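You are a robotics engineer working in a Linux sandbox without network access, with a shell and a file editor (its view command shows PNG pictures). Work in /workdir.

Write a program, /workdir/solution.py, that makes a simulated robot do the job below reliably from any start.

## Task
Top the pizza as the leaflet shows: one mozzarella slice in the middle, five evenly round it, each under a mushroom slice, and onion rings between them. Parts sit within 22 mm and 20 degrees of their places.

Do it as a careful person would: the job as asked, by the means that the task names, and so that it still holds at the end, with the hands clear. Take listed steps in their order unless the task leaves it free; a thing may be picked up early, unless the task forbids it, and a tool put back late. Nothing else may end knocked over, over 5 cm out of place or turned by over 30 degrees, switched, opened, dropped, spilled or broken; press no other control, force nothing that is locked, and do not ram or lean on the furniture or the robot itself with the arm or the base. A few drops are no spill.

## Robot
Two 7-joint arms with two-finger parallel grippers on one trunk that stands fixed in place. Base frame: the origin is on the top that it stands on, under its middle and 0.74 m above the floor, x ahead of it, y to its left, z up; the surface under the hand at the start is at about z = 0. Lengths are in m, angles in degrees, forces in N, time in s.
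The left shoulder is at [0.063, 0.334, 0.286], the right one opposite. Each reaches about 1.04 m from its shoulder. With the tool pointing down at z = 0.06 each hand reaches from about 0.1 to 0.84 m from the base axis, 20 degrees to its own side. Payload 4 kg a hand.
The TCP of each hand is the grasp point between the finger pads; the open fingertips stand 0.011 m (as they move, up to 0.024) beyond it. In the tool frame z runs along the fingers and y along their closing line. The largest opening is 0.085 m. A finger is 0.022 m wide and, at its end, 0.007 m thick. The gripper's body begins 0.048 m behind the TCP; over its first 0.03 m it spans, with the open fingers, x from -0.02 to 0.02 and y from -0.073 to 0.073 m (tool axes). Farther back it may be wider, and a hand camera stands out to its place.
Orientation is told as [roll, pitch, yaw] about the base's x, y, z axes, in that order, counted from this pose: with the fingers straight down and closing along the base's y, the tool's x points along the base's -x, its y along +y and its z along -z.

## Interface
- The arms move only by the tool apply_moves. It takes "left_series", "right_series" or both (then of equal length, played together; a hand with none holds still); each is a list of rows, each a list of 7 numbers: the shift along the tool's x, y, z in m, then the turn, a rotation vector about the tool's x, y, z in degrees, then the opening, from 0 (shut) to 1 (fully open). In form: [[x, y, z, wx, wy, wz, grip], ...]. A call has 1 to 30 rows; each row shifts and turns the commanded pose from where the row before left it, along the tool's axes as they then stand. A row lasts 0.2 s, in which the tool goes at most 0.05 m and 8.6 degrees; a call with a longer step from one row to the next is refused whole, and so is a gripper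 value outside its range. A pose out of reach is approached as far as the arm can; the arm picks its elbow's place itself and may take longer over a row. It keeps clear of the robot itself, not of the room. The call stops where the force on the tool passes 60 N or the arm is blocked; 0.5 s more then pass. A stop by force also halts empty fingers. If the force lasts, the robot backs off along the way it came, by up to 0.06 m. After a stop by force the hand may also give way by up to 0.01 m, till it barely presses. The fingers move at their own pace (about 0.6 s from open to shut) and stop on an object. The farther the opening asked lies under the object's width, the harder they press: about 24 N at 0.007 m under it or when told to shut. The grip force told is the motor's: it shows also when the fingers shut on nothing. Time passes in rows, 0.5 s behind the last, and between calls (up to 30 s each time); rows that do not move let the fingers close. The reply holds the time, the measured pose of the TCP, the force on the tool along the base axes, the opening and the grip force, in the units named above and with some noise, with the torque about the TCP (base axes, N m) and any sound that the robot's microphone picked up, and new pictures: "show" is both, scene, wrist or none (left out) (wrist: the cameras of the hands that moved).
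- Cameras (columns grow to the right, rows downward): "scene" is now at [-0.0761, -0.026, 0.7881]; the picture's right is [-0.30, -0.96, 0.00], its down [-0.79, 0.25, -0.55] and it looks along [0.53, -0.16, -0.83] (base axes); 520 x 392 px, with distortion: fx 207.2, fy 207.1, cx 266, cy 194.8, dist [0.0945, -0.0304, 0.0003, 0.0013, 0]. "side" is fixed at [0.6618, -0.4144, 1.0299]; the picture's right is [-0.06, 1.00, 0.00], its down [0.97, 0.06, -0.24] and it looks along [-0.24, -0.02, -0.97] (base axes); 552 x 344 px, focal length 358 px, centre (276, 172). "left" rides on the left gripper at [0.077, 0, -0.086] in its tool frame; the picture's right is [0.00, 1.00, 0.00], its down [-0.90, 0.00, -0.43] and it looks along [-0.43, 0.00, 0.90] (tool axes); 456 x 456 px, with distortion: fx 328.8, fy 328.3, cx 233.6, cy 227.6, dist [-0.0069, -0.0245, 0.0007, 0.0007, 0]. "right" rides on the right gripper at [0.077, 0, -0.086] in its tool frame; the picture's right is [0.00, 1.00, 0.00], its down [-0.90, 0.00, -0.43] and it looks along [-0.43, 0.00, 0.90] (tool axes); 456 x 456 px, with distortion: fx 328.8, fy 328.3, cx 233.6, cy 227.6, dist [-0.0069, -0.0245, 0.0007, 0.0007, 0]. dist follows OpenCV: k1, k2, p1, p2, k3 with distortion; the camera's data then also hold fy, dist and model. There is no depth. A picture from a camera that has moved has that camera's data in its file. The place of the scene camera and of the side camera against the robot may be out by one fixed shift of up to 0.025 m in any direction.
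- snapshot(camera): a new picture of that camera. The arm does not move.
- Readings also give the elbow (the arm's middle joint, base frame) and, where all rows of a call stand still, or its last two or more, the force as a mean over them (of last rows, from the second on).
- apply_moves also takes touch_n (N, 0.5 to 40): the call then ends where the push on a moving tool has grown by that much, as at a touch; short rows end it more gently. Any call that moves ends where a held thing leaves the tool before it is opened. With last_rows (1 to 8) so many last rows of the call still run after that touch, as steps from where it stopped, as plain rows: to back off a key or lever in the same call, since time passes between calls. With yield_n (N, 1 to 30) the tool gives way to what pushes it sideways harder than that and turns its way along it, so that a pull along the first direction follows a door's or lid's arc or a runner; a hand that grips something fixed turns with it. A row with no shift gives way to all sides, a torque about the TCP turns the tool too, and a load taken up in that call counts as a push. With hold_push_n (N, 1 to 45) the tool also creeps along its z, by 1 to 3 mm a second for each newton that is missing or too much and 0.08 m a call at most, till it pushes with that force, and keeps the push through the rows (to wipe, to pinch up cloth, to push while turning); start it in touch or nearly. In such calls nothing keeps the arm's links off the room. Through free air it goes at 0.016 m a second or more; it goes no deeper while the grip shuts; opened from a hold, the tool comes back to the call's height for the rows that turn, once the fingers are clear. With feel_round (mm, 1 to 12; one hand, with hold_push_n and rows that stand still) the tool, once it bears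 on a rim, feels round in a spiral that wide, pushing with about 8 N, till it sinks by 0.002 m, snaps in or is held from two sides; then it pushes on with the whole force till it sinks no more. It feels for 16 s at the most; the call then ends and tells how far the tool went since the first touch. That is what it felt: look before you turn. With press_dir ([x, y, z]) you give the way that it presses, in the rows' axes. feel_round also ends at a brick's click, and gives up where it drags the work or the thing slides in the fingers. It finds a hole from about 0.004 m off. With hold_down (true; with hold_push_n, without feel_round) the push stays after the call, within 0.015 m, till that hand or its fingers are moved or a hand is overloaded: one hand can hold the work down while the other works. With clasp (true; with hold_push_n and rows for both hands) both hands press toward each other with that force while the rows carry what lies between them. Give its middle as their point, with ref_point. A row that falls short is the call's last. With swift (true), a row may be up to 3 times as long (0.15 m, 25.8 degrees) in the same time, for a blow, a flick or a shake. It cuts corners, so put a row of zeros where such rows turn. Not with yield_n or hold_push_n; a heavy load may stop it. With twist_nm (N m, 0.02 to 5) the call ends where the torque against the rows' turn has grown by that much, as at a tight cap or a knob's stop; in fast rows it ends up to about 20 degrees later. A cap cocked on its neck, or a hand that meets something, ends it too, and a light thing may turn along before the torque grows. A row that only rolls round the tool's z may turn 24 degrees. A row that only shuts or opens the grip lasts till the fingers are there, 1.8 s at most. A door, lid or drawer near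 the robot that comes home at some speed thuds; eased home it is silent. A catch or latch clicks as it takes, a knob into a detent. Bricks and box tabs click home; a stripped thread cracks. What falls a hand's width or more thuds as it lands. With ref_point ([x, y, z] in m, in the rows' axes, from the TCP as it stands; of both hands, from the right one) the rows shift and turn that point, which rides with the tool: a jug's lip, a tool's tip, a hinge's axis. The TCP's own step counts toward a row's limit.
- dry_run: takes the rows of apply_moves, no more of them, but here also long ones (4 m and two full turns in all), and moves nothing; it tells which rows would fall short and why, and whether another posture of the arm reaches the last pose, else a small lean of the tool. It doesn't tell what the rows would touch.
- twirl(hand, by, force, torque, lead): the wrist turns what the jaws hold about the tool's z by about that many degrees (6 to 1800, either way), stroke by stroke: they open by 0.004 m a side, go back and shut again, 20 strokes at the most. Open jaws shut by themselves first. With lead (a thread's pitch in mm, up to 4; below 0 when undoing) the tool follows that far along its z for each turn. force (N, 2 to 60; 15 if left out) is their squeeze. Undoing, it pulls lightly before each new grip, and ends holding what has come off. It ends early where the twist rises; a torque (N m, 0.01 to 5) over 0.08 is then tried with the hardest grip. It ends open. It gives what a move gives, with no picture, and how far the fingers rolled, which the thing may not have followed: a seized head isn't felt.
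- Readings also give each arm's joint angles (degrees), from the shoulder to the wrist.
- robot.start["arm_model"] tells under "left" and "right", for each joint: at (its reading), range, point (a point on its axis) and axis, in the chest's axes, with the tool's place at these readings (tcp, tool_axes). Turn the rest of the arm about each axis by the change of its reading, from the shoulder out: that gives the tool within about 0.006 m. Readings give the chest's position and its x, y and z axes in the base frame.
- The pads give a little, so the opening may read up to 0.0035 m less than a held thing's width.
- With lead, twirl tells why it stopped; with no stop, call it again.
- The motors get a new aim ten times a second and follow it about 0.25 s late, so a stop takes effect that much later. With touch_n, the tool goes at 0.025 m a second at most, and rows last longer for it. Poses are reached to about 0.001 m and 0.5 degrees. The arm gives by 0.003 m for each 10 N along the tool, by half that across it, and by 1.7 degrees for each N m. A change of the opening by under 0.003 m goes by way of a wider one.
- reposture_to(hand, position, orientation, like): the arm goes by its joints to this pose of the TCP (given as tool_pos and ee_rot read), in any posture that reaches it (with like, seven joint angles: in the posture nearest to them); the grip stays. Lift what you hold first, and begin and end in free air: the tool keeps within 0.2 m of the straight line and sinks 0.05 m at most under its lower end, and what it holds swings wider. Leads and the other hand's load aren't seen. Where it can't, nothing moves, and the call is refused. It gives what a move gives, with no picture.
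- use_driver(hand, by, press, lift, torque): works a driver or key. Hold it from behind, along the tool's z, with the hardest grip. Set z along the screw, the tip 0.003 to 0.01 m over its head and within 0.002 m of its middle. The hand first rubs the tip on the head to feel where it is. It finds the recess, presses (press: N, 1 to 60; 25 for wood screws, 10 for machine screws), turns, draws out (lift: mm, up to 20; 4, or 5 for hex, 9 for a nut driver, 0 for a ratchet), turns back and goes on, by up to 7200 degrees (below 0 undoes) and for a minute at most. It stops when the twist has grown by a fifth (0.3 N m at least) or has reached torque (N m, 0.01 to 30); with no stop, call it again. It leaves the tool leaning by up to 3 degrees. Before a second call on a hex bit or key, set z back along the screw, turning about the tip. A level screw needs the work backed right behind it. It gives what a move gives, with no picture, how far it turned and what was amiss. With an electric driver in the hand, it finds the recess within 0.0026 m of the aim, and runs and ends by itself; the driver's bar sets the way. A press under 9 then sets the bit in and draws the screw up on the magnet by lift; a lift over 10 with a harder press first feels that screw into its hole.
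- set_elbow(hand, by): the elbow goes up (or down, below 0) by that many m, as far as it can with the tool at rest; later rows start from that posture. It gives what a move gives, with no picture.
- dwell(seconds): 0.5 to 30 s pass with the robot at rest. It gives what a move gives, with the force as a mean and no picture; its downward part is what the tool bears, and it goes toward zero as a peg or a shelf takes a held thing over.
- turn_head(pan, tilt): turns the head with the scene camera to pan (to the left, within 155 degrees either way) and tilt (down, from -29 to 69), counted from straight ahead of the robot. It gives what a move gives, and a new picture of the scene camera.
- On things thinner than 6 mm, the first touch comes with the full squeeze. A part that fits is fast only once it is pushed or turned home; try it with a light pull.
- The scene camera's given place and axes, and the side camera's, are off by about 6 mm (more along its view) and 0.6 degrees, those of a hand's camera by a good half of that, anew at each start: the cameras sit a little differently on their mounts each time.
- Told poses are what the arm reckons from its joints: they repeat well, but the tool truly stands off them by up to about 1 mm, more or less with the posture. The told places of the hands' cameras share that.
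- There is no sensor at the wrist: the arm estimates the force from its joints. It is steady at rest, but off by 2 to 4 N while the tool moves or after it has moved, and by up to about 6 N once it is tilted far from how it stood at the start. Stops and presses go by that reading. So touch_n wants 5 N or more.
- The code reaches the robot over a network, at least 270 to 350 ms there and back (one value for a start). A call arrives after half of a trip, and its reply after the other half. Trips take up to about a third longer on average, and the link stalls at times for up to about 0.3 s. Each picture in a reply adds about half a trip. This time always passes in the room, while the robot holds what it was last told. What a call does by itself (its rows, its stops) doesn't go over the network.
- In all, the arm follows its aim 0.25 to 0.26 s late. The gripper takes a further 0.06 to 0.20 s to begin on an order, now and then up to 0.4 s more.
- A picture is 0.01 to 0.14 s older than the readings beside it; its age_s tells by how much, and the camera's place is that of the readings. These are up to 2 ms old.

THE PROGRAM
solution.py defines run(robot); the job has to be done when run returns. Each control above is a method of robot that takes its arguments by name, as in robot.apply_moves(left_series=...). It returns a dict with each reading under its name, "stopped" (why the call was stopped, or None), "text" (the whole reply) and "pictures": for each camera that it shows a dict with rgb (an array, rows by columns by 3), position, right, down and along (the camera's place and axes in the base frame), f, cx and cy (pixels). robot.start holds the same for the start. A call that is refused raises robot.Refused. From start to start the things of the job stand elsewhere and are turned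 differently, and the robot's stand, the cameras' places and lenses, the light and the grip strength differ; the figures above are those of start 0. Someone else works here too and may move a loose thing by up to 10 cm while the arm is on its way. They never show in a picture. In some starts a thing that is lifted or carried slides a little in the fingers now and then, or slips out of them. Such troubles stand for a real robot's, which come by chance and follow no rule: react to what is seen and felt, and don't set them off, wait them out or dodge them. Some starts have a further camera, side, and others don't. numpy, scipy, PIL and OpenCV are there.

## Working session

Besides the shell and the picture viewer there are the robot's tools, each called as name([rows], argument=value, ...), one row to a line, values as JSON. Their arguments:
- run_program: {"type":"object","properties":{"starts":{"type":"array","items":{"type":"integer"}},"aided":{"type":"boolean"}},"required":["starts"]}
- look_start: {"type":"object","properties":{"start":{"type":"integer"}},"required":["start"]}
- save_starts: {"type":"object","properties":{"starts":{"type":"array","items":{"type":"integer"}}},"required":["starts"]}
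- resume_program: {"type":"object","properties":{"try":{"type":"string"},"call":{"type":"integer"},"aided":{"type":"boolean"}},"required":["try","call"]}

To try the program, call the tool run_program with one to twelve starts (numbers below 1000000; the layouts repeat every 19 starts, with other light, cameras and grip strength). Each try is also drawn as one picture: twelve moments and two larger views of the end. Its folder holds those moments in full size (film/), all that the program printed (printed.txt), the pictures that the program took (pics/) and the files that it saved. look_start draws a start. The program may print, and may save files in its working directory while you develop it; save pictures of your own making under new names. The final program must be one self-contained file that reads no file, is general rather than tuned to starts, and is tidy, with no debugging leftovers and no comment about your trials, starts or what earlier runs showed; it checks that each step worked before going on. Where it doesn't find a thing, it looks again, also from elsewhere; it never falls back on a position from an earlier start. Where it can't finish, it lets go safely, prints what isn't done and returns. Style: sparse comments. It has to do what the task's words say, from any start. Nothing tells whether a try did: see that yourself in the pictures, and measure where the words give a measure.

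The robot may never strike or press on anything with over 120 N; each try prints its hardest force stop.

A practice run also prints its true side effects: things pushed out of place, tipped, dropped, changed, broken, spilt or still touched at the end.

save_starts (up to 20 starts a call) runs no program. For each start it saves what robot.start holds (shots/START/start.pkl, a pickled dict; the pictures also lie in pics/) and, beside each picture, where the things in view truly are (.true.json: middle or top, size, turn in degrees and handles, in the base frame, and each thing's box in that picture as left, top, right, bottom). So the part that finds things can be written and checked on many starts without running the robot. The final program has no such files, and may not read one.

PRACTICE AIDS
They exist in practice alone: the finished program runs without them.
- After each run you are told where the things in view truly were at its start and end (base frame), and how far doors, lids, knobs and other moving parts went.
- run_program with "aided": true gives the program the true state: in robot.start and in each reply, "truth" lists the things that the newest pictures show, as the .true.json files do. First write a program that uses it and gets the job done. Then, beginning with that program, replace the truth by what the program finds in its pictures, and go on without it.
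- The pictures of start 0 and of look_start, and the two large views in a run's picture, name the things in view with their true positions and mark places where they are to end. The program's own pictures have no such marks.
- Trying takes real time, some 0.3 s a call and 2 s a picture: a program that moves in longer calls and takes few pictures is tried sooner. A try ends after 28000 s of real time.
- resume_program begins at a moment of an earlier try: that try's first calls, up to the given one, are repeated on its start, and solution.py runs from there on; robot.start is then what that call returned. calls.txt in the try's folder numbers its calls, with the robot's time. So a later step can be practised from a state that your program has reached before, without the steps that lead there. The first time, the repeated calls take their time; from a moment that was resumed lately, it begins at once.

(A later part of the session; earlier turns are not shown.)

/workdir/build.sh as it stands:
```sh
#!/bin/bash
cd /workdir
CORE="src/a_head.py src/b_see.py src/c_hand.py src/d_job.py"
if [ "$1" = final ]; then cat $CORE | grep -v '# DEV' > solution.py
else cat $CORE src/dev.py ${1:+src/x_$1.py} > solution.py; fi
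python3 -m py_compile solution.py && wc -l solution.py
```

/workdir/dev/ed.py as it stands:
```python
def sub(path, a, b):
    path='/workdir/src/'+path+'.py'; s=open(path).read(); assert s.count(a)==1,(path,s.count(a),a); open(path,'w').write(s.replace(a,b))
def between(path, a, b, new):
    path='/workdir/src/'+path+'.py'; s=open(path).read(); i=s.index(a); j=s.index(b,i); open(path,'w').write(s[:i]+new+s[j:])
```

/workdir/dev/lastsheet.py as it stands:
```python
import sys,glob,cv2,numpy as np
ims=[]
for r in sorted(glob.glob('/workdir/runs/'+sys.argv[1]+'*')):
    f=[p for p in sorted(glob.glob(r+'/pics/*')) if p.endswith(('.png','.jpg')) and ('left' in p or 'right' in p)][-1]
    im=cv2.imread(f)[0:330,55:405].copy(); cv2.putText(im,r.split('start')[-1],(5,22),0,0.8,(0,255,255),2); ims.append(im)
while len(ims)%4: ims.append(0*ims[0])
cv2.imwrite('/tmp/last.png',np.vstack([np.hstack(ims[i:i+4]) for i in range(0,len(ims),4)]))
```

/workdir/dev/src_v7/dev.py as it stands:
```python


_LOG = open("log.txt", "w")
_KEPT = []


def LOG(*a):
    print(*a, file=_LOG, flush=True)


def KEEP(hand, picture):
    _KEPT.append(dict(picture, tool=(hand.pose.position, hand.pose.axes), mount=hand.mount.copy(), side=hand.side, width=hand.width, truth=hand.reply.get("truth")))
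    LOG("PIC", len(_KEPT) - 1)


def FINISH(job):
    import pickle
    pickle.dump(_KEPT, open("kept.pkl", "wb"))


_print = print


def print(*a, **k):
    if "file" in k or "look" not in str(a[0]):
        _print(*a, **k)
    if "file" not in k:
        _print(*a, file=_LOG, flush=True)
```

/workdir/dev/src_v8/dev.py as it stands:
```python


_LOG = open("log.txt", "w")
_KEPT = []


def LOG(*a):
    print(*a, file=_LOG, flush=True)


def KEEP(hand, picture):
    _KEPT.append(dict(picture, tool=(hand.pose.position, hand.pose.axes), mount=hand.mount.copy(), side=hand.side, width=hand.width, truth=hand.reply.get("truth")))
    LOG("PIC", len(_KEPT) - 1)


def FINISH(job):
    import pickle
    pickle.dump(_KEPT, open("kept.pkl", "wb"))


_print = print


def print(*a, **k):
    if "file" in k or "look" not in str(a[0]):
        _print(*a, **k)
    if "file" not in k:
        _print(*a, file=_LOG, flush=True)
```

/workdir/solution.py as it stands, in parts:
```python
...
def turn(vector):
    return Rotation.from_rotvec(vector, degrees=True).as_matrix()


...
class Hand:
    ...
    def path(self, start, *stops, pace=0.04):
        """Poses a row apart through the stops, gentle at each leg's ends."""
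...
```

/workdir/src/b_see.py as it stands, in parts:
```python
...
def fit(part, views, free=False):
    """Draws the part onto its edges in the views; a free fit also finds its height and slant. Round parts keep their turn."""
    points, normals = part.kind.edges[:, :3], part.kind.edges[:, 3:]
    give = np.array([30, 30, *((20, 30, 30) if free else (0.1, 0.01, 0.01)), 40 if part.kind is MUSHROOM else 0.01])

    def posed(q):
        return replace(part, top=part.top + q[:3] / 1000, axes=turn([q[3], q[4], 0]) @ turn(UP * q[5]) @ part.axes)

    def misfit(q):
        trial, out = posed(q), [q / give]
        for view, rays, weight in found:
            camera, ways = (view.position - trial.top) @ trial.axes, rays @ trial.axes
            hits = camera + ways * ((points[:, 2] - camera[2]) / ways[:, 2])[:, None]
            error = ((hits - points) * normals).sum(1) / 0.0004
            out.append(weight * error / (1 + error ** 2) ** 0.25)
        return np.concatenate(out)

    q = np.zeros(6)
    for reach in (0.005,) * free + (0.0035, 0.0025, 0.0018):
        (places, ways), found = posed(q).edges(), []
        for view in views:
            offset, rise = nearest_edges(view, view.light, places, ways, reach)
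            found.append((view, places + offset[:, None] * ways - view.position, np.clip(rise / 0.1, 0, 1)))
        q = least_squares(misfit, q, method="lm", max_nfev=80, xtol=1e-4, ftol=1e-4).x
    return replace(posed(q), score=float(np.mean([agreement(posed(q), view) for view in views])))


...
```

```bash
cd /workdir && cat dev/test_strays.py; cat dev/test_settle.py | head -40
```

```text
import sys,time; sys.path.insert(0,'/workdir/dev')
from drops import *
from multiprocessing import Pool
cv2.setNumThreads(1)
D=samples()
def one(n):
    d=D[n]; kind=[k for k in S.KINDS if k.name==d['kind']][0]; V=[view(k) for k in d['pics']]
    t0=time.time(); P=S.find_strays(V,kind,d['aim'],.09); t=time.time()-t0
    T=[t for t in d['all'] if t['name']==d['kind']]
    out='%2d %s %.1fs '%(n,d['kind'][:4],t); other=[]; false=[]; hit=None
    for p in P:
        c=p.top-p.axes[:,2]*kind.thick/2
        m=min(T,key=lambda t:np.linalg.norm(c-t['centre'])) if T else None
        ok=m and np.linalg.norm(c-m['centre'])<.008
        if ok and m is d['true'] and hit is None: hit='HIT %.2f err %s tilt %.0f/%d '%(p.score,((c-m['centre'])*1000).round().astype(int),p.tilt,m['tilt'])
        elif ok: other.append('%.2f'%p.score)
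        elif S.apart(c,d['spot'])<.02 and d['true'] is None and hit is None: hit='(untold) %.2f z %.0f tilt %.0f '%(p.score,c[2]*1000,p.tilt)
        else: false.append('%.2f'%p.score)
    return out+(hit or 'NONE ')+'| others '+' '.join(other)+' | false '+' '.join(false[:3])
if __name__=='__main__':
    with Pool(2) as p:
        for l in p.imap(one,[n for n in range(len(D)) if len(sys.argv)<2 or D[n]["kind"].startswith(sys.argv[1])]): print(l)
import sys,time; sys.path.insert(0,'/workdir/dev')
from drops import *
from multiprocessing import Pool
from dataclasses import replace
cv2.setNumThreads(1)
D=samples()
def one(n):
    d=D[n]; kind=[k for k in S.KINDS if k.name==d['kind']][0]; V=[view(k) for k in d['pics']]
    P=[p for p in S.find_strays(V,kind,d['aim'],.09) if p.score>.68]; out=[]
    T=[t for t in d['all'] if t['name']==d['kind']]
    for p in P:
        c=p.top-p.axes[:,2]*kind.thick/2
        m=min(T,key=lambda t:np.linalg.norm(c-t['centre'])) if T else None
        if not m or np.linalg.norm(c-m['centre'])>.008: continue
        z=min((kind.thick+s for s in (0,.010 if c[0] else 0,.012,.02)),key=lambda z:abs(z-p.top[2])) if m['tilt']>2 else m['centre'][2]+kind.thick/2
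        l=S.fit(replace(p,top=S.at_height(p.top,z),axes=S.turn(S.UP*p.yaw)),V)
        out.append((kind.name[:4],m['tilt'],round(p.tilt),round(1000*(p.top[2]-z),1),round(p.score,2),round(l.score-p.score,2)))
    return out
if __name__=='__main__':
    with Pool(2) as p: R=sum(p.map(one,range(len(D))),[])
    for k in ('mozz','mush','onio'):
        F=np.array([r[2:] for r in R if r[0]==k and r[1]<=2]); print(k,len(F),'flat: tilt,dz,score,dscore'); print(np.percentile(F,[0,10,50,90,100],axis=0).round(2))
        print(sorted(r[1:] for r in R if r[0]==k and 2<r[1]<22))
```

```bash
cd /workdir && python3 dev/test_strays.py mozz > /tmp/new.txt; cp src/b_see.py /tmp/b_new.py; cp dev/src_v8/b_see.py src/b_see.py; python3 dev/test_strays.py mozz > /tmp/old.txt; cp /tmp/b_new.py src/b_see.py; paste -d'\n' /tmp/old.txt /tmp/new.txt | cut -c1-130
```

```text
 0 mozz 1.1s HIT 0.93 err [ 0  0 -2] tilt 12/13 | others 0.94 | false 0.36 0.29 0.27
 0 mozz 1.4s HIT 0.93 err [ 0  0 -1] tilt 12/13 | others 0.94 | false 0.37 0.33 0.29
 1 mozz 1.3s HIT 0.85 err [ 0  0 -3] tilt 2/0 | others 0.94 0.73 0.65 | false 0.29
 1 mozz 1.3s HIT 0.84 err [ 0  0 -2] tilt 1/0 | others 0.93 0.72 0.65 | false 0.27
 2 mozz 1.1s HIT 0.92 err [-1  0 -2] tilt 2/2 | others 0.76 | false 0.46 0.42
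 2 mozz 0.6s HIT 0.91 err [-1  0 -2] tilt 4/2 | others 0.78 | false 0.46 0.31 0.27
12 mozz 1.0s HIT 0.53 err [ 3 -1 -6] tilt 28/22 | others  | false 0.52 0.40 0.28
12 mozz 1.1s HIT 0.54 err [ 3 -1 -5] tilt 25/22 | others 0.52 0.48 | false 0.34 0.31 0.29
13 mozz 1.1s NONE | others  | false 0.74 0.63 0.56
13 mozz 1.5s HIT 0.54 err [ 1 -2 -6] tilt 10/21 | others 0.62 0.41 | false 0.69 0.61 0.34
14 mozz 1.1s HIT 0.93 err [ 0  1 -2] tilt 2/0 | others 0.83 0.67 0.62 | false 
14 mozz 1.0s HIT 0.93 err [ 0  1 -1] tilt 5/0 | others 0.85 0.67 0.62 | false 0.20
24 mozz 0.7s HIT 0.89 err [ 0 -1 -1] tilt 22/22 | others  | false 0.30 0.27 0.27
24 mozz 0.9s HIT 0.88 err [ 0 -1 -1] tilt 22/22 | others  | false 0.30 0.28 0.27
25 mozz 1.0s HIT 0.88 err [ 0 -2 -1] tilt 7/7 | others 0.68 | false 0.29 0.29 0.29
25 mozz 0.9s HIT 0.88 err [ 0 -1 -1] tilt 7/7 | others 0.68 | false 0.34 0.34 0.31
26 mozz 0.8s HIT 0.92 err [-1 -1  1] tilt 19/20 | others  | false 0.28 0.23 0.22
26 mozz 0.5s HIT 0.92 err [-1 -1  0] tilt 19/20 | others  | false 0.28 0.25 0.25
36 mozz 1.4s HIT 0.86 err [ 0  0 -6] tilt 18/19 | others 0.94 | false 0.42 0.37 0.30
36 mozz 1.4s HIT 0.86 err [ 0  0 -6] tilt 18/19 | others 0.94 | false 0.39 0.29 0.29
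37 mozz 1.6s HIT 0.88 err [ 0 -1 -1] tilt 14/19 | others 0.93 0.92 0.66 | false 0.37
37 mozz 1.1s HIT 0.89 err [ 0 -1 -1] tilt 19/19 | others 0.93 0.91 0.67 | false 0.29
38 mozz 0.9s HIT 0.93 err [ 0  0 -2] tilt 5/0 | others 0.92 | false 0.28
38 mozz 0.5s HIT 0.93 err [ 0 -1  0] tilt 10/0 | others 0.92 | false 0.30 0.30 0.28
```

```bash
cd /workdir && python3 - <<'E'
import sys; sys.path.insert(0,'/workdir/dev')
from ed import *
sub('b_see','''    """Draws the part onto its edges in the views; a free fit also finds its height and slant. Round parts keep their turn."""''',
'''    """Draws the part onto its edges, turning only a mushroom; a free fit also finds its height and slant."""''')
E
./build.sh final && cp solution.py dev/final_v4.py && diff dev/final_v3.py solution.py
```

```text
1405 solution.py
248c248
<     """Draws the part onto its edges in the views; a free fit also finds its height and slant."""
---
>     """Draws the part onto its edges, turning only a mushroom; a free fit also finds its height and slant."""
250c250
<     give = np.array([30, 30, 20, 30, 30, 40] if free else [30, 30, 0.1, 0.01, 0.01, 40])
---
>     give = np.array([30, 30, *((20, 30, 30) if free else (0.1, 0.01, 0.01)), 40 if part.kind is MUSHROOM else 0.01])
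1234c1234
<                 if turned.score > 0.72 and abs(wrap(turned.yaw - part.yaw)) > 40:
---
>                 if turned.score > 0.72 and abs(wrap(turned.yaw - part.yaw)) > 15:
```

run_program(starts=[157,158,159,160,161,162,163,164,165,166])

```text
start 157: the program ran to its end; ended at 486 s after 203 calls; force stops 0; side effects: none; picture: runs/048_start157/film.png
truly, at the start (base frame, m): pizza base middle [0.443, -0.231, 0.008], turned -46.0 degrees; mozzarella slice middle [0.147, -0.066, 0.017], turned 157.0 degrees; mozzarella slice middle [0.212, -0.125, 0.017], turned -136.0 degrees; mozzarella slice middle [0.208, 0.001, 0.017], turned -69.0 degrees; mozzarella slice middle [0.272, -0.059, 0.017], turned -2.0 degrees; mozzarella slice middle [0.269, 0.067, 0.017], turned 65.0 degrees; mozzarella slice middle [0.333, 0.007, 0.017], turned 132.0 degrees; mushroom slice middle [0.526, -0.438, 0.017], turned 155.0 degrees; mushroom slice middle [0.574, -0.486, 0.017], turned -138.0 degrees; mushroom slice middle [0.622, -0.535, 0.017], turned -71.0 degrees; mushroom slice middle [0.577, -0.388, 0.017], turned -4.0 degrees; mushroom slice middle [0.626, -0.436, 0.017], turned 63.0 degrees; onion ring middle [0.628, -0.337, 0.017], turned 155.0 degrees; onion ring middle [0.676, -0.385, 0.017], turned -138.0 degrees; onion ring middle [0.724, -0.433, 0.017], turned -71.0 degrees; onion ring middle [0.679, -0.286, 0.017], turned -4.0 degrees
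truly, at the end (base frame, m): pizza base middle [0.443, -0.231, 0.008], turned -46.0 degrees; mozzarella slice middle [0.431, -0.306, 0.015], turned -46.0 degrees; mozzarella slice middle [0.407, -0.164, 0.015], turned -47.0 degrees; mozzarella slice middle [0.495, -0.178, 0.015], turned -44.0 degrees; mozzarella slice middle [0.446, -0.227, 0.015], turned -44.0 degrees; mozzarella slice middle [0.369, -0.243, 0.015], turned -45.0 degrees; mozzarella slice middle [0.509, -0.265, 0.015], turned -45.0 degrees; mushroom slice middle [0.431, -0.303, 0.024], turned 171.0 degrees; mushroom slice middle [0.51, -0.265, 0.024], turned -116.0 degrees; mushroom slice middle [0.496, -0.178, 0.024], turned -44.0 degrees; mushroom slice middle [0.408, -0.165, 0.024], turned 27.0 degrees; mushroom slice middle [0.369, -0.243, 0.024], turned 99.0 degrees; onion ring middle [0.458, -0.136, 0.015], turned 175.0 degrees; onion ring middle [0.375, -0.299, 0.015], turned -153.0 degrees; onion ring middle [0.488, -0.317, 0.015], turned -58.0 degrees; onion ring middle [0.537, -0.215, 0.015], turned 5.0 degrees
The mushroom slice was not found as expected; looking again.
The pizza is topped.

start 158: the program ran to its end; ended at 488 s after 207 calls; force stops 0; side effects: none; picture: runs/048_start158/film.png
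truly, at the start (base frame, m): pizza base middle [0.354, 0.031, 0.008], turned -93.0 degrees; mozzarella slice middle [0.258, 0.354, 0.017], turned 108.0 degrees; mozzarella slice middle [0.256, 0.266, 0.017], turned 175.0 degrees; mozzarella slice middle [0.348, 0.352, 0.017], turned -118.0 degrees; mozzarella slice middle [0.346, 0.264, 0.017], turned -51.0 degrees; mozzarella slice middle [0.438, 0.349, 0.017], turned 16.0 degrees; mozzarella slice middle [0.435, 0.261, 0.017], turned 83.0 degrees; mushroom slice middle [0.265, -0.19, 0.017], turned 109.0 degrees; mushroom slice middle [0.263, -0.258, 0.017], turned 176.0 degrees; mushroom slice middle [0.261, -0.326, 0.017], turned -117.0 degrees; mushroom slice middle [0.336, -0.193, 0.017], turned -50.0 degrees; mushroom slice middle [0.335, -0.261, 0.017], turned 17.0 degrees; onion ring middle [0.409, -0.194, 0.017], turned 109.0 degrees; onion ring middle [0.407, -0.262, 0.017], turned 176.0 degrees; onion ring middle [0.405, -0.33, 0.017], turned -117.0 degrees; onion ring middle [0.481, -0.196, 0.017], turned -50.0 degrees
truly, at the end (base frame, m): pizza base middle [0.354, 0.031, 0.008], turned -93.0 degrees; mozzarella slice middle [0.295, -0.013, 0.015], turned -91.0 degrees; mozzarella slice middle [0.379, 0.1, 0.015], turned -89.0 degrees; mozzarella slice middle [0.429, 0.03, 0.015], turned -88.0 degrees; mozzarella slice middle [0.354, 0.031, 0.015], turned -92.0 degrees; mozzarella slice middle [0.295, 0.076, 0.015], turned -88.0 degrees; mozzarella slice middle [0.378, -0.04, 0.015], turned -92.0 degrees; mushroom slice middle [0.295, -0.012, 0.024], turned 125.0 degrees; mushroom slice middle [0.375, -0.041, 0.024], turned -163.0 degrees; mushroom slice middle [0.43, 0.03, 0.024], turned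 -91.0 degrees; mushroom slice middle [0.378, 0.102, 0.024], turned -18.0 degrees; mushroom slice middle [0.294, 0.075, 0.024], turned 54.0 degrees; onion ring middle [0.26, 0.03, 0.015], turned 154.0 degrees; onion ring middle [0.324, -0.06, 0.015], turned 171.0 degrees; onion ring middle [0.431, -0.027, 0.015], turned -80.0 degrees; onion ring middle [0.432, 0.087, 0.015], turned 17.0 degrees
The pizza is topped.

start 159: the program ran to its end; ended at 498 s after 205 calls; force stops 0; side effects: none; picture: runs/048_start159/film.png
truly, at the start (base frame, m): pizza base middle [0.341, 0.032, 0.008], turned -90.0 degrees; mozzarella slice middle [0.257, 0.349, 0.017], turned 115.0 degrees; mozzarella slice middle [0.264, 0.261, 0.017], turned -178.0 degrees; mozzarella slice middle [0.347, 0.356, 0.017], turned -111.0 degrees; mozzarella slice middle [0.354, 0.268, 0.017], turned -44.0 degrees; mozzarella slice middle [0.437, 0.364, 0.017], turned 23.0 degrees; mozzarella slice middle [0.444, 0.276, 0.017], turned 90.0 degrees; mushroom slice middle [0.262, -0.182, 0.017], turned 110.0 degrees; mushroom slice middle [0.262, -0.25, 0.017], turned 177.0 degrees; mushroom slice middle [0.262, -0.318, 0.017], turned -116.0 degrees; mushroom slice middle [0.334, -0.182, 0.017], turned -49.0 degrees; mushroom slice middle [0.334, -0.25, 0.017], turned 18.0 degrees; onion ring middle [0.406, -0.182, 0.017], turned 110.0 degrees; onion ring middle [0.406, -0.25, 0.017], turned 177.0 degrees; onion ring middle [0.406, -0.318, 0.017], turned -116.0 degrees; onion ring middle [0.478, -0.182, 0.017], turned -49.0 degrees
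truly, at the end (base frame, m): pizza base middle [0.341, 0.032, 0.008], turned -90.0 degrees; mozzarella slice middle [0.28, -0.012, 0.015], turned -93.0 degrees; mozzarella slice middle [0.364, 0.104, 0.015], turned -88.0 degrees; mozzarella slice middle [0.416, 0.032, 0.015], turned -87.0 degrees; mozzarella slice middle [0.34, 0.032, 0.015], turned -87.0 degrees; mozzarella slice middle [0.281, 0.078, 0.015], turned -87.0 degrees; mozzarella slice middle [0.364, -0.04, 0.015], turned -88.0 degrees; mushroom slice middle [0.28, -0.013, 0.024], turned 127.0 degrees; mushroom slice middle [0.365, -0.039, 0.024], turned -162.0 degrees; mushroom slice middle [0.417, 0.032, 0.024], turned -89.0 degrees; mushroom slice middle [0.364, 0.102, 0.024], turned -17.0 degrees; mushroom slice middle [0.281, 0.075, 0.024], turned 54.0 degrees; onion ring middle [0.245, 0.03, 0.015], turned 90.0 degrees; onion ring middle [0.419, 0.087, 0.015], turned -161.0 degrees; onion ring middle [0.42, -0.024, 0.015], turned -77.0 degrees; onion ring middle [0.312, -0.061, 0.015], turned -37.0 degrees
The mozzarella slice was not found as expected; looking again.
The pizza is topped.

start 160: the program ran to its end; ended at 476 s after 200 calls; force stops 0; side effects: none; picture: runs/048_start160/film.png
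truly, at the start (base frame, m): pizza base middle [0.354, 0.032, 0.008], turned -88.0 degrees; mozzarella slice middle [0.27, 0.352, 0.017], turned 107.0 degrees; mozzarella slice middle [0.264, 0.264, 0.017], turned 174.0 degrees; mozzarella slice middle [0.359, 0.346, 0.017], turned -119.0 degrees; mozzarella slice middle [0.354, 0.259, 0.017], turned -52.0 degrees; mozzarella slice middle [0.449, 0.341, 0.017], turned 15.0 degrees; mozzarella slice middle [0.444, 0.253, 0.017], turned 82.0 degrees; mushroom slice middle [0.263, -0.182, 0.017], turned 110.0 degrees; mushroom slice middle [0.262, -0.249, 0.017], turned 177.0 degrees; mushroom slice middle [0.262, -0.318, 0.017], turned -116.0 degrees; mushroom slice middle [0.334, -0.182, 0.017], turned -49.0 degrees; mushroom slice middle [0.334, -0.25, 0.017], turned 18.0 degrees; onion ring middle [0.406, -0.182, 0.017], turned 110.0 degrees; onion ring middle [0.406, -0.25, 0.017], turned 177.0 degrees; onion ring middle [0.406, -0.318, 0.017], turned -116.0 degrees; onion ring middle [0.478, -0.182, 0.017], turned -49.0 degrees
truly, at the end (base frame, m): pizza base middle [0.354, 0.032, 0.008], turned -88.0 degrees; mozzarella slice middle [0.292, -0.011, 0.015], turned -93.0 degrees; mozzarella slice middle [0.378, 0.104, 0.015], turned -91.0 degrees; mozzarella slice middle [0.431, 0.031, 0.015], turned -90.0 degrees; mozzarella slice middle [0.354, 0.031, 0.015], turned -90.0 degrees; mozzarella slice middle [0.294, 0.078, 0.015], turned -86.0 degrees; mozzarella slice middle [0.377, -0.039, 0.015], turned -93.0 degrees; mushroom slice middle [0.292, -0.011, 0.024], turned 126.0 degrees; mushroom slice middle [0.375, -0.04, 0.024], turned -163.0 degrees; mushroom slice middle [0.43, 0.032, 0.024], turned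 -90.0 degrees; mushroom slice middle [0.378, 0.103, 0.024], turned -18.0 degrees; mushroom slice middle [0.295, 0.076, 0.024], turned 54.0 degrees; onion ring middle [0.434, 0.087, 0.015], turned 129.0 degrees; onion ring middle [0.324, -0.06, 0.015], turned -170.0 degrees; onion ring middle [0.258, 0.034, 0.015], turned -55.0 degrees; onion ring middle [0.43, -0.026, 0.015], turned -41.0 degrees
The pizza is topped.

start 161: the program ran to its end; ended at 463 s after 194 calls; force stops 0; side effects: none; picture: runs/048_start161/film.png
truly, at the start (base frame, m): pizza base middle [0.382, -0.283, 0.008], turned -45.0 degrees; mozzarella slice middle [0.094, -0.125, 0.017], turned 159.0 degrees; mozzarella slice middle [0.161, -0.182, 0.017], turned -134.0 degrees; mozzarella slice middle [0.152, -0.056, 0.017], turned -67.0 degrees; mozzarella slice middle [0.219, -0.113, 0.017], turned 0.0 degrees; mozzarella slice middle [0.211, 0.012, 0.017], turned 67.0 degrees; mozzarella slice middle [0.278, -0.045, 0.017], turned 134.0 degrees; mushroom slice middle [0.456, -0.509, 0.017], turned 155.0 degrees; mushroom slice middle [0.503, -0.557, 0.017], turned -138.0 degrees; mushroom slice middle [0.551, -0.605, 0.017], turned -71.0 degrees; mushroom slice middle [0.506, -0.459, 0.017], turned -4.0 degrees; mushroom slice middle [0.555, -0.507, 0.017], turned 63.0 degrees; onion ring middle [0.557, -0.407, 0.017], turned 155.0 degrees; onion ring middle [0.605, -0.455, 0.017], turned -138.0 degrees; onion ring middle [0.653, -0.503, 0.017], turned -71.0 degrees; onion ring middle [0.608, -0.356, 0.017], turned -4.0 degrees
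truly, at the end (base frame, m): pizza base middle [0.382, -0.283, 0.008], turned -45.0 degrees; mozzarella slice middle [0.371, -0.358, 0.015], turned -48.0 degrees; mozzarella slice middle [0.347, -0.217, 0.015], turned -43.0 degrees; mozzarella slice middle [0.434, -0.229, 0.015], turned -45.0 degrees; mozzarella slice middle [0.385, -0.283, 0.015], turned -45.0 degrees; mozzarella slice middle [0.308, -0.295, 0.015], turned -43.0 degrees; mozzarella slice middle [0.449, -0.317, 0.015], turned -46.0 degrees; mushroom slice middle [0.371, -0.356, 0.024], turned 172.0 degrees; mushroom slice middle [0.449, -0.316, 0.024], turned -117.0 degrees; mushroom slice middle [0.435, -0.229, 0.024], turned -45.0 degrees; mushroom slice middle [0.348, -0.217, 0.024], turned 27.0 degrees; mushroom slice middle [0.309, -0.294, 0.024], turned 99.0 degrees; onion ring middle [0.398, -0.187, 0.015], turned 175.0 degrees; onion ring middle [0.297, -0.239, 0.015], turned -89.0 degrees; onion ring middle [0.477, -0.267, 0.015], turned -34.0 degrees; onion ring middle [0.426, -0.369, 0.015], turned 26.0 degrees
The onion ring was not found as expected; looking again.
The pizza is topped.

start 162: the program ran to its end; ended at 447 s after 194 calls; force stops 0; side effects: none; picture: runs/048_start162/film.png
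truly, at the start (base frame, m): pizza base middle [0.4, -0.176, 0.008], turned -45.0 degrees; mozzarella slice middle [0.127, -0.01, 0.017], turned 156.0 degrees; mozzarella slice middle [0.191, -0.071, 0.017], turned -137.0 degrees; mozzarella slice middle [0.19, 0.055, 0.017], turned -70.0 degrees; mozzarella slice middle [0.253, -0.006, 0.017], turned -3.0 degrees; mozzarella slice middle [0.252, 0.12, 0.017], turned 64.0 degrees; mozzarella slice middle [0.315, 0.059, 0.017], turned 131.0 degrees; mushroom slice middle [0.502, -0.415, 0.017], turned 157.0 degrees; mushroom slice middle [0.551, -0.462, 0.017], turned -136.0 degrees; mushroom slice middle [0.6, -0.509, 0.017], turned -69.0 degrees; mushroom slice middle [0.551, -0.363, 0.017], turned -2.0 degrees; mushroom slice middle [0.601, -0.41, 0.017], turned 65.0 degrees; onion ring middle [0.601, -0.311, 0.017], turned 157.0 degrees; onion ring middle [0.65, -0.358, 0.017], turned -136.0 degrees; onion ring middle [0.699, -0.404, 0.017], turned -69.0 degrees; onion ring middle [0.65, -0.258, 0.017], turned -2.0 degrees
truly, at the end (base frame, m): pizza base middle [0.4, -0.176, 0.008], turned -45.0 degrees; mozzarella slice middle [0.468, -0.211, 0.015], turned -45.0 degrees; mozzarella slice middle [0.455, -0.123, 0.015], turned -43.0 degrees; mozzarella slice middle [0.399, -0.176, 0.015], turned -46.0 degrees; mozzarella slice middle [0.366, -0.11, 0.015], turned -45.0 degrees; mozzarella slice middle [0.389, -0.251, 0.015], turned -43.0 degrees; mozzarella slice middle [0.326, -0.189, 0.015], turned -45.0 degrees; mushroom slice middle [0.389, -0.249, 0.024], turned 171.0 degrees; mushroom slice middle [0.467, -0.21, 0.024], turned -117.0 degrees; mushroom slice middle [0.453, -0.122, 0.024], turned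 -45.0 degrees; mushroom slice middle [0.365, -0.109, 0.024], turned 27.0 degrees; mushroom slice middle [0.327, -0.187, 0.024], turned 99.0 degrees; onion ring middle [0.495, -0.159, 0.015], turned -134.0 degrees; onion ring middle [0.333, -0.245, 0.015], turned -152.0 degrees; onion ring middle [0.415, -0.081, 0.015], turned -47.0 degrees; onion ring middle [0.446, -0.26, 0.015], turned 10.0 degrees
The pizza is topped.

start 163: the program ran to its end; ended at 583 s after 273 calls; force stops 0; side effects: none; picture: runs/048_start163/film.png
truly, at the start (base frame, m): pizza base middle [0.43, -0.23, 0.008], turned -49.0 degrees; mozzarella slice middle [0.157, -0.056, 0.017], turned 159.0 degrees; mozzarella slice middle [0.223, -0.114, 0.017], turned -134.0 degrees; mozzarella slice middle [0.216, 0.012, 0.017], turned -67.0 degrees; mozzarella slice middle [0.282, -0.046, 0.017], turned 0.0 degrees; mozzarella slice middle [0.275, 0.08, 0.017], turned 67.0 degrees; mozzarella slice middle [0.342, 0.022, 0.017], turned 134.0 degrees; mushroom slice middle [0.532, -0.441, 0.017], turned 150.0 degrees; mushroom slice middle [0.575, -0.494, 0.017], turned -143.0 degrees; mushroom slice middle [0.618, -0.546, 0.017], turned -76.0 degrees; mushroom slice middle [0.587, -0.396, 0.017], turned -9.0 degrees; mushroom slice middle [0.631, -0.448, 0.017], turned 58.0 degrees; onion ring middle [0.642, -0.35, 0.017], turned 150.0 degrees; onion ring middle [0.686, -0.402, 0.017], turned -143.0 degrees; onion ring middle [0.729, -0.454, 0.017], turned -76.0 degrees; onion ring middle [0.697, -0.304, 0.017], turned -9.0 degrees
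truly, at the end (base frame, m): pizza base middle [0.43, -0.23, 0.008], turned -49.0 degrees; mozzarella slice middle [0.418, -0.303, 0.015], turned -48.0 degrees; mozzarella slice middle [0.396, -0.163, 0.015], turned -45.0 degrees; mozzarella slice middle [0.483, -0.177, 0.015], turned -42.0 degrees; mozzarella slice middle [0.43, -0.229, 0.015], turned -49.0 degrees; mozzarella slice middle [0.355, -0.241, 0.015], turned -45.0 degrees; mozzarella slice middle [0.497, -0.264, 0.015], turned -47.0 degrees; mushroom slice middle [0.418, -0.304, 0.024], turned 171.0 degrees; mushroom slice middle [0.496, -0.265, 0.024], turned -117.0 degrees; mushroom slice middle [0.483, -0.177, 0.024], turned -45.0 degrees; mushroom slice middle [0.397, -0.163, 0.024], turned 27.0 degrees; mushroom slice middle [0.356, -0.242, 0.024], turned 99.0 degrees; onion ring middle [0.444, -0.135, 0.015], turned 171.0 degrees; onion ring middle [0.473, -0.316, 0.015], turned -131.0 degrees; onion ring middle [0.344, -0.187, 0.015], turned -28.0 degrees; onion ring middle [0.524, -0.216, 0.015], turned -1.0 degrees
The mozzarella slice slipped out of the fingers; looking for it.
The mozzarella slice was not found as expected; looking again.
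The mozzarella slice was not found as expected; looking again.
The pizza is topped.

start 164: the program ran to its end; ended at 546 s after 227 calls; force stops 0; side effects: none; picture: runs/048_start164/film.png
truly, at the start (base frame, m): pizza base middle [0.36, 0.021, 0.008], turned -90.0 degrees; mozzarella slice middle [0.284, 0.358, 0.017], turned 108.0 degrees; mozzarella slice middle [0.281, 0.27, 0.017], turned 175.0 degrees; mozzarella slice middle [0.374, 0.355, 0.017], turned -118.0 degrees; mozzarella slice middle [0.371, 0.267, 0.017], turned -51.0 degrees; mozzarella slice middle [0.464, 0.352, 0.017], turned 16.0 degrees; mozzarella slice middle [0.461, 0.264, 0.017], turned 83.0 degrees; mushroom slice middle [0.258, -0.204, 0.017], turned 113.0 degrees; mushroom slice middle [0.26, -0.272, 0.017], turned 180.0 degrees; mushroom slice middle [0.263, -0.34, 0.017], turned -113.0 degrees; mushroom slice middle [0.329, -0.202, 0.017], turned -46.0 degrees; mushroom slice middle [0.332, -0.27, 0.017], turned 21.0 degrees; onion ring middle [0.401, -0.198, 0.017], turned 113.0 degrees; onion ring middle [0.404, -0.266, 0.017], turned 180.0 degrees; onion ring middle [0.407, -0.334, 0.017], turned -113.0 degrees; onion ring middle [0.473, -0.195, 0.017], turned -46.0 degrees
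truly, at the end (base frame, m): pizza base middle [0.36, 0.021, 0.008], turned -90.0 degrees; mozzarella slice middle [0.3, -0.023, 0.015], turned -91.0 degrees; mozzarella slice middle [0.383, 0.093, 0.015], turned -93.0 degrees; mozzarella slice middle [0.435, 0.022, 0.015], turned -91.0 degrees; mozzarella slice middle [0.361, 0.022, 0.015], turned -90.0 degrees; mozzarella slice middle [0.299, 0.065, 0.015], turned -90.0 degrees; mozzarella slice middle [0.383, -0.05, 0.015], turned -91.0 degrees; mushroom slice middle [0.301, -0.023, 0.024], turned 126.0 degrees; mushroom slice middle [0.382, -0.053, 0.024], turned -162.0 degrees; mushroom slice middle [0.434, 0.02, 0.024], turned -90.0 degrees; mushroom slice middle [0.384, 0.094, 0.024], turned -18.0 degrees; mushroom slice middle [0.299, 0.065, 0.024], turned 54.0 degrees; onion ring middle [0.264, 0.021, 0.015], turned 159.0 degrees; onion ring middle [0.331, -0.071, 0.015], turned 176.0 degrees; onion ring middle [0.438, -0.034, 0.015], turned -75.0 degrees; onion ring middle [0.437, 0.077, 0.015], turned 19.0 degrees
The mozzarella slice slipped out of the fingers; looking for it.
The mozzarella slice was not found as expected; looking again.
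The mozzarella slice was not found as expected; looking again.
The mozzarella slice was not found as expected; looking again.
The pizza is topped.

start 165: the program ran to its end; ended at 511 s after 218 calls; force stops 0; side effects: none; picture: runs/048_start165/film.png
truly, at the start (base frame, m): pizza base middle [0.336, -0.249, 0.008], turned -46.0 degrees; mozzarella slice middle [0.043, -0.113, 0.017], turned 155.0 degrees; mozzarella slice middle [0.105, -0.176, 0.017], turned -138.0 degrees; mozzarella slice middle [0.107, -0.05, 0.017], turned -71.0 degrees; mozzarella slice middle [0.169, -0.113, 0.017], turned -4.0 degrees; mozzarella slice middle [0.171, 0.013, 0.017], turned 63.0 degrees; mozzarella slice middle [0.233, -0.049, 0.017], turned 130.0 degrees; mushroom slice middle [0.428, -0.482, 0.017], turned 153.0 degrees; mushroom slice middle [0.474, -0.532, 0.017], turned -140.0 degrees; mushroom slice middle [0.52, -0.583, 0.017], turned -73.0 degrees; mushroom slice middle [0.481, -0.434, 0.017], turned -6.0 degrees; mushroom slice middle [0.528, -0.484, 0.017], turned 61.0 degrees; onion ring middle [0.534, -0.385, 0.017], turned 153.0 degrees; onion ring middle [0.58, -0.435, 0.017], turned -140.0 degrees; onion ring middle [0.626, -0.485, 0.017], turned -73.0 degrees; onion ring middle [0.587, -0.336, 0.017], turned -6.0 degrees
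truly, at the end (base frame, m): pizza base middle [0.336, -0.249, 0.008], turned -46.0 degrees; mozzarella slice middle [0.405, -0.282, 0.015], turned -42.0 degrees; mozzarella slice middle [0.386, -0.195, 0.015], turned -43.0 degrees; mozzarella slice middle [0.3, -0.184, 0.015], turned -46.0 degrees; mozzarella slice middle [0.335, -0.249, 0.015], turned -47.0 degrees; mozzarella slice middle [0.261, -0.263, 0.015], turned -44.0 degrees; mozzarella slice middle [0.326, -0.324, 0.015], turned -43.0 degrees; mushroom slice middle [0.325, -0.323, 0.024], turned 172.0 degrees; mushroom slice middle [0.404, -0.282, 0.024], turned -115.0 degrees; mushroom slice middle [0.386, -0.194, 0.024], turned -44.0 degrees; mushroom slice middle [0.302, -0.183, 0.024], turned 28.0 degrees; mushroom slice middle [0.262, -0.262, 0.024], turned 100.0 degrees; onion ring middle [0.382, -0.335, 0.015], turned 168.0 degrees; onion ring middle [0.248, -0.208, 0.015], turned -90.0 degrees; onion ring middle [0.429, -0.233, 0.015], turned 30.0 degrees; onion ring middle [0.27, -0.319, 0.015], turned -8.0 degrees
The mozzarella slice was not found as expected; looking again.
The mozzarella slice was not found as expected; looking again.
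The mushroom slice slipped out of the fingers; looking for it.
The pizza is topped.

start 166: the program ran to its end; ended at 456 s after 193 calls; force stops 0; side effects: none; picture: runs/048_start166/film.png
truly, at the start (base frame, m): pizza base middle [0.404, -0.25, 0.008], turned -44.0 degrees; mozzarella slice middle [0.125, -0.083, 0.017], turned 153.0 degrees; mozzarella slice middle [0.185, -0.147, 0.017], turned -140.0 degrees; mozzarella slice middle [0.19, -0.021, 0.017], turned -73.0 degrees; mozzarella slice middle [0.251, -0.085, 0.017], turned -6.0 degrees; mozzarella slice middle [0.256, 0.041, 0.017], turned 61.0 degrees; mozzarella slice middle [0.316, -0.023, 0.017], turned 128.0 degrees; mushroom slice middle [0.491, -0.473, 0.017], turned 155.0 degrees; mushroom slice middle [0.538, -0.521, 0.017], turned -138.0 degrees; mushroom slice middle [0.586, -0.57, 0.017], turned -71.0 degrees; mushroom slice middle [0.542, -0.423, 0.017], turned -4.0 degrees; mushroom slice middle [0.59, -0.471, 0.017], turned 63.0 degrees; onion ring middle [0.593, -0.372, 0.017], turned 155.0 degrees; onion ring middle [0.641, -0.42, 0.017], turned -138.0 degrees; onion ring middle [0.689, -0.468, 0.017], turned -71.0 degrees; onion ring middle [0.643, -0.321, 0.017], turned -4.0 degrees
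truly, at the end (base frame, m): pizza base middle [0.404, -0.25, 0.008], turned -44.0 degrees; mozzarella slice middle [0.391, -0.324, 0.015], turned -45.0 degrees; mozzarella slice middle [0.369, -0.182, 0.015], turned -43.0 degrees; mozzarella slice middle [0.458, -0.195, 0.015], turned -42.0 degrees; mozzarella slice middle [0.406, -0.251, 0.015], turned -46.0 degrees; mozzarella slice middle [0.33, -0.261, 0.015], turned -44.0 degrees; mozzarella slice middle [0.471, -0.285, 0.015], turned -46.0 degrees; mushroom slice middle [0.392, -0.323, 0.024], turned 171.0 degrees; mushroom slice middle [0.47, -0.285, 0.024], turned -117.0 degrees; mushroom slice middle [0.458, -0.196, 0.024], turned -45.0 degrees; mushroom slice middle [0.369, -0.184, 0.024], turned 27.0 degrees; mushroom slice middle [0.331, -0.261, 0.024], turned 99.0 degrees; onion ring middle [0.336, -0.319, 0.015], turned 138.0 degrees; onion ring middle [0.449, -0.335, 0.015], turned -126.0 degrees; onion ring middle [0.32, -0.205, 0.015], turned -23.0 degrees; onion ring middle [0.498, -0.236, 0.015], turned 20.0 degrees
The pizza is topped.
```

```bash
cd /workdir && cat dev/measure.py; cat > dev/end048.txt <<'E'
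157 443 -231 -46 | 431 -306;407 -164;495 -178;446 -227;369 -243;509 -265 | 431 -303 171;510 -265 -116;496 -178 -44;408 -165 27;369 -243 99 | 458 -136;375 -299;488 -317;537 -215
158 354 31 -93 | 295 -13;379 100;429 30;354 31;295 76;378 -40 | 295 -12 125;375 -41 -163;430 30 -91;378 102 -18;294 75 54 | 260 30;324 -60;431 -27;432 87
159 341 32 -90 | 280 -12;364 104;416 32;340 32;281 78;364 -40 | 280 -13 127;365 -39 -162;417 32 -89;364 102 -17;281 75 54 | 245 30;419 87;420 -24;312 -61
160 354 32 -88 | 292 -11;378 104;431 31;354 31;294 78;377 -39 | 292 -11 126;375 -40 -163;430 32 -90;378 103 -18;295 76 54 | 434 87;324 -60;258 34;430 -26
161 382 -283 -45 | 371 -358;347 -217;434 -229;385 -283;308 -295;449 -317 | 371 -356 172;449 -316 -117;435 -229 -45;348 -217 27;309 -294 99 | 398 -187;297 -239;477 -267;426 -369
162 400 -176 -45 | 468 -211;455 -123;399 -176;366 -110;389 -251;326 -189 | 389 -249 171;467 -210 -117;453 -122 -45;365 -109 27;327 -187 99 | 495 -159;333 -245;415 -81;446 -260
163 430 -230 -49 | 418 -303;396 -163;483 -177;430 -229;355 -241;497 -264 | 418 -304 171;496 -265 -117;483 -177 -45;397 -163 27;356 -242 99 | 444 -135;473 -316;344 -187;524 -216
164 360 21 -90 | 300 -23;383 93;435 22;361 22;299 65;383 -50 | 301 -23 126;382 -53 -162;434 20 -90;384 94 -18;299 65 54 | 264 21;331 -71;438 -34;437 77
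165 336 -249 -46 | 405 -282;386 -195;300 -184;335 -249;261 -263;326 -324 | 325 -323 172;404 -282 -115;386 -194 -44;302 -183 28;262 -262 100 | 382 -335;248 -208;429 -233;270 -319
166 404 -250 -44 | 391 -324;369 -182;458 -195;406 -251;330 -261;471 -285 | 392 -323 171;470 -285 -117;458 -196 -45;369 -184 27;331 -261 99 | 336 -319;449 -335;320 -205;498 -236
E
python3 dev/measure.py dev/end048.txt; python3 dev/lastsheet.py 048
```

```text
"""measure.py FILE: lines 'start px py yaw | mozz x y yaw; ... | mush ... | onion ...'"""
import sys,numpy as np
u=lambda a:np.array([np.cos(np.radians(a)),np.sin(np.radians(a))]); wrap=lambda d:(d+180)%360-180
for line in open(sys.argv[1]):
    head,*groups=line.split('|'); n,x,y,yaw=map(float,head.split()); c=np.array([x,y]); ph=yaw+90; out=[]
    for name,g,slots in zip(('mozz','mush','onion'),groups,([(0,0)]+[(75,72*i) for i in range(5)],[(75,72*i) for i in range(5)],[(96,72*i+36) for i in range(5)])):
        e=[];t=[];used=set()
        for p in g.split(';'):
            p=list(map(float,p.split())); d=[np.linalg.norm(c+r*u(ph+a)-p[:2]) for r,a in slots]; k=int(np.argmin(d)); used.add(k); e.append(d[k])
            if name=='mush': t.append(abs(wrap(p[2]-yaw-slots[k][1])))
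        out.append('%s %d slots max %.1f mm'%(name,len(used),max(e))+(' %.0f deg'%max(t) if t else ''))
    print(int(n),' | '.join(out))
157 mozz 6 slots max 5.0 mm | mush 5 slots max 2.5 mm 2 deg | onion 4 slots max 2.9 mm
158 mozz 6 slots max 5.0 mm | mush 5 slots max 4.5 mm 3 deg | onion 4 slots max 6.3 mm
159 mozz 6 slots max 2.0 mm | mush 5 slots max 1.3 mm 1 deg | onion 4 slots max 2.0 mm
160 mozz 6 slots max 4.6 mm | mush 5 slots max 4.9 mm 3 deg | onion 4 slots max 6.0 mm
161 mozz 6 slots max 3.0 mm | mush 5 slots max 1.3 mm 1 deg | onion 4 slots max 1.5 mm
162 mozz 6 slots max 2.0 mm | mush 5 slots max 1.3 mm 0 deg | onion 4 slots max 2.9 mm
163 mozz 6 slots max 5.4 mm | mush 5 slots max 5.5 mm 4 deg | onion 4 slots max 7.7 mm
164 mozz 6 slots max 1.4 mm | mush 5 slots max 2.9 mm 0 deg | onion 4 slots max 1.5 mm
165 mozz 6 slots max 4.4 mm | mush 5 slots max 4.9 mm 3 deg | onion 4 slots max 5.2 mm
166 mozz 6 slots max 2.6 mm | mush 5 slots max 2.5 mm 1 deg | onion 4 slots max 3.7 mm
```

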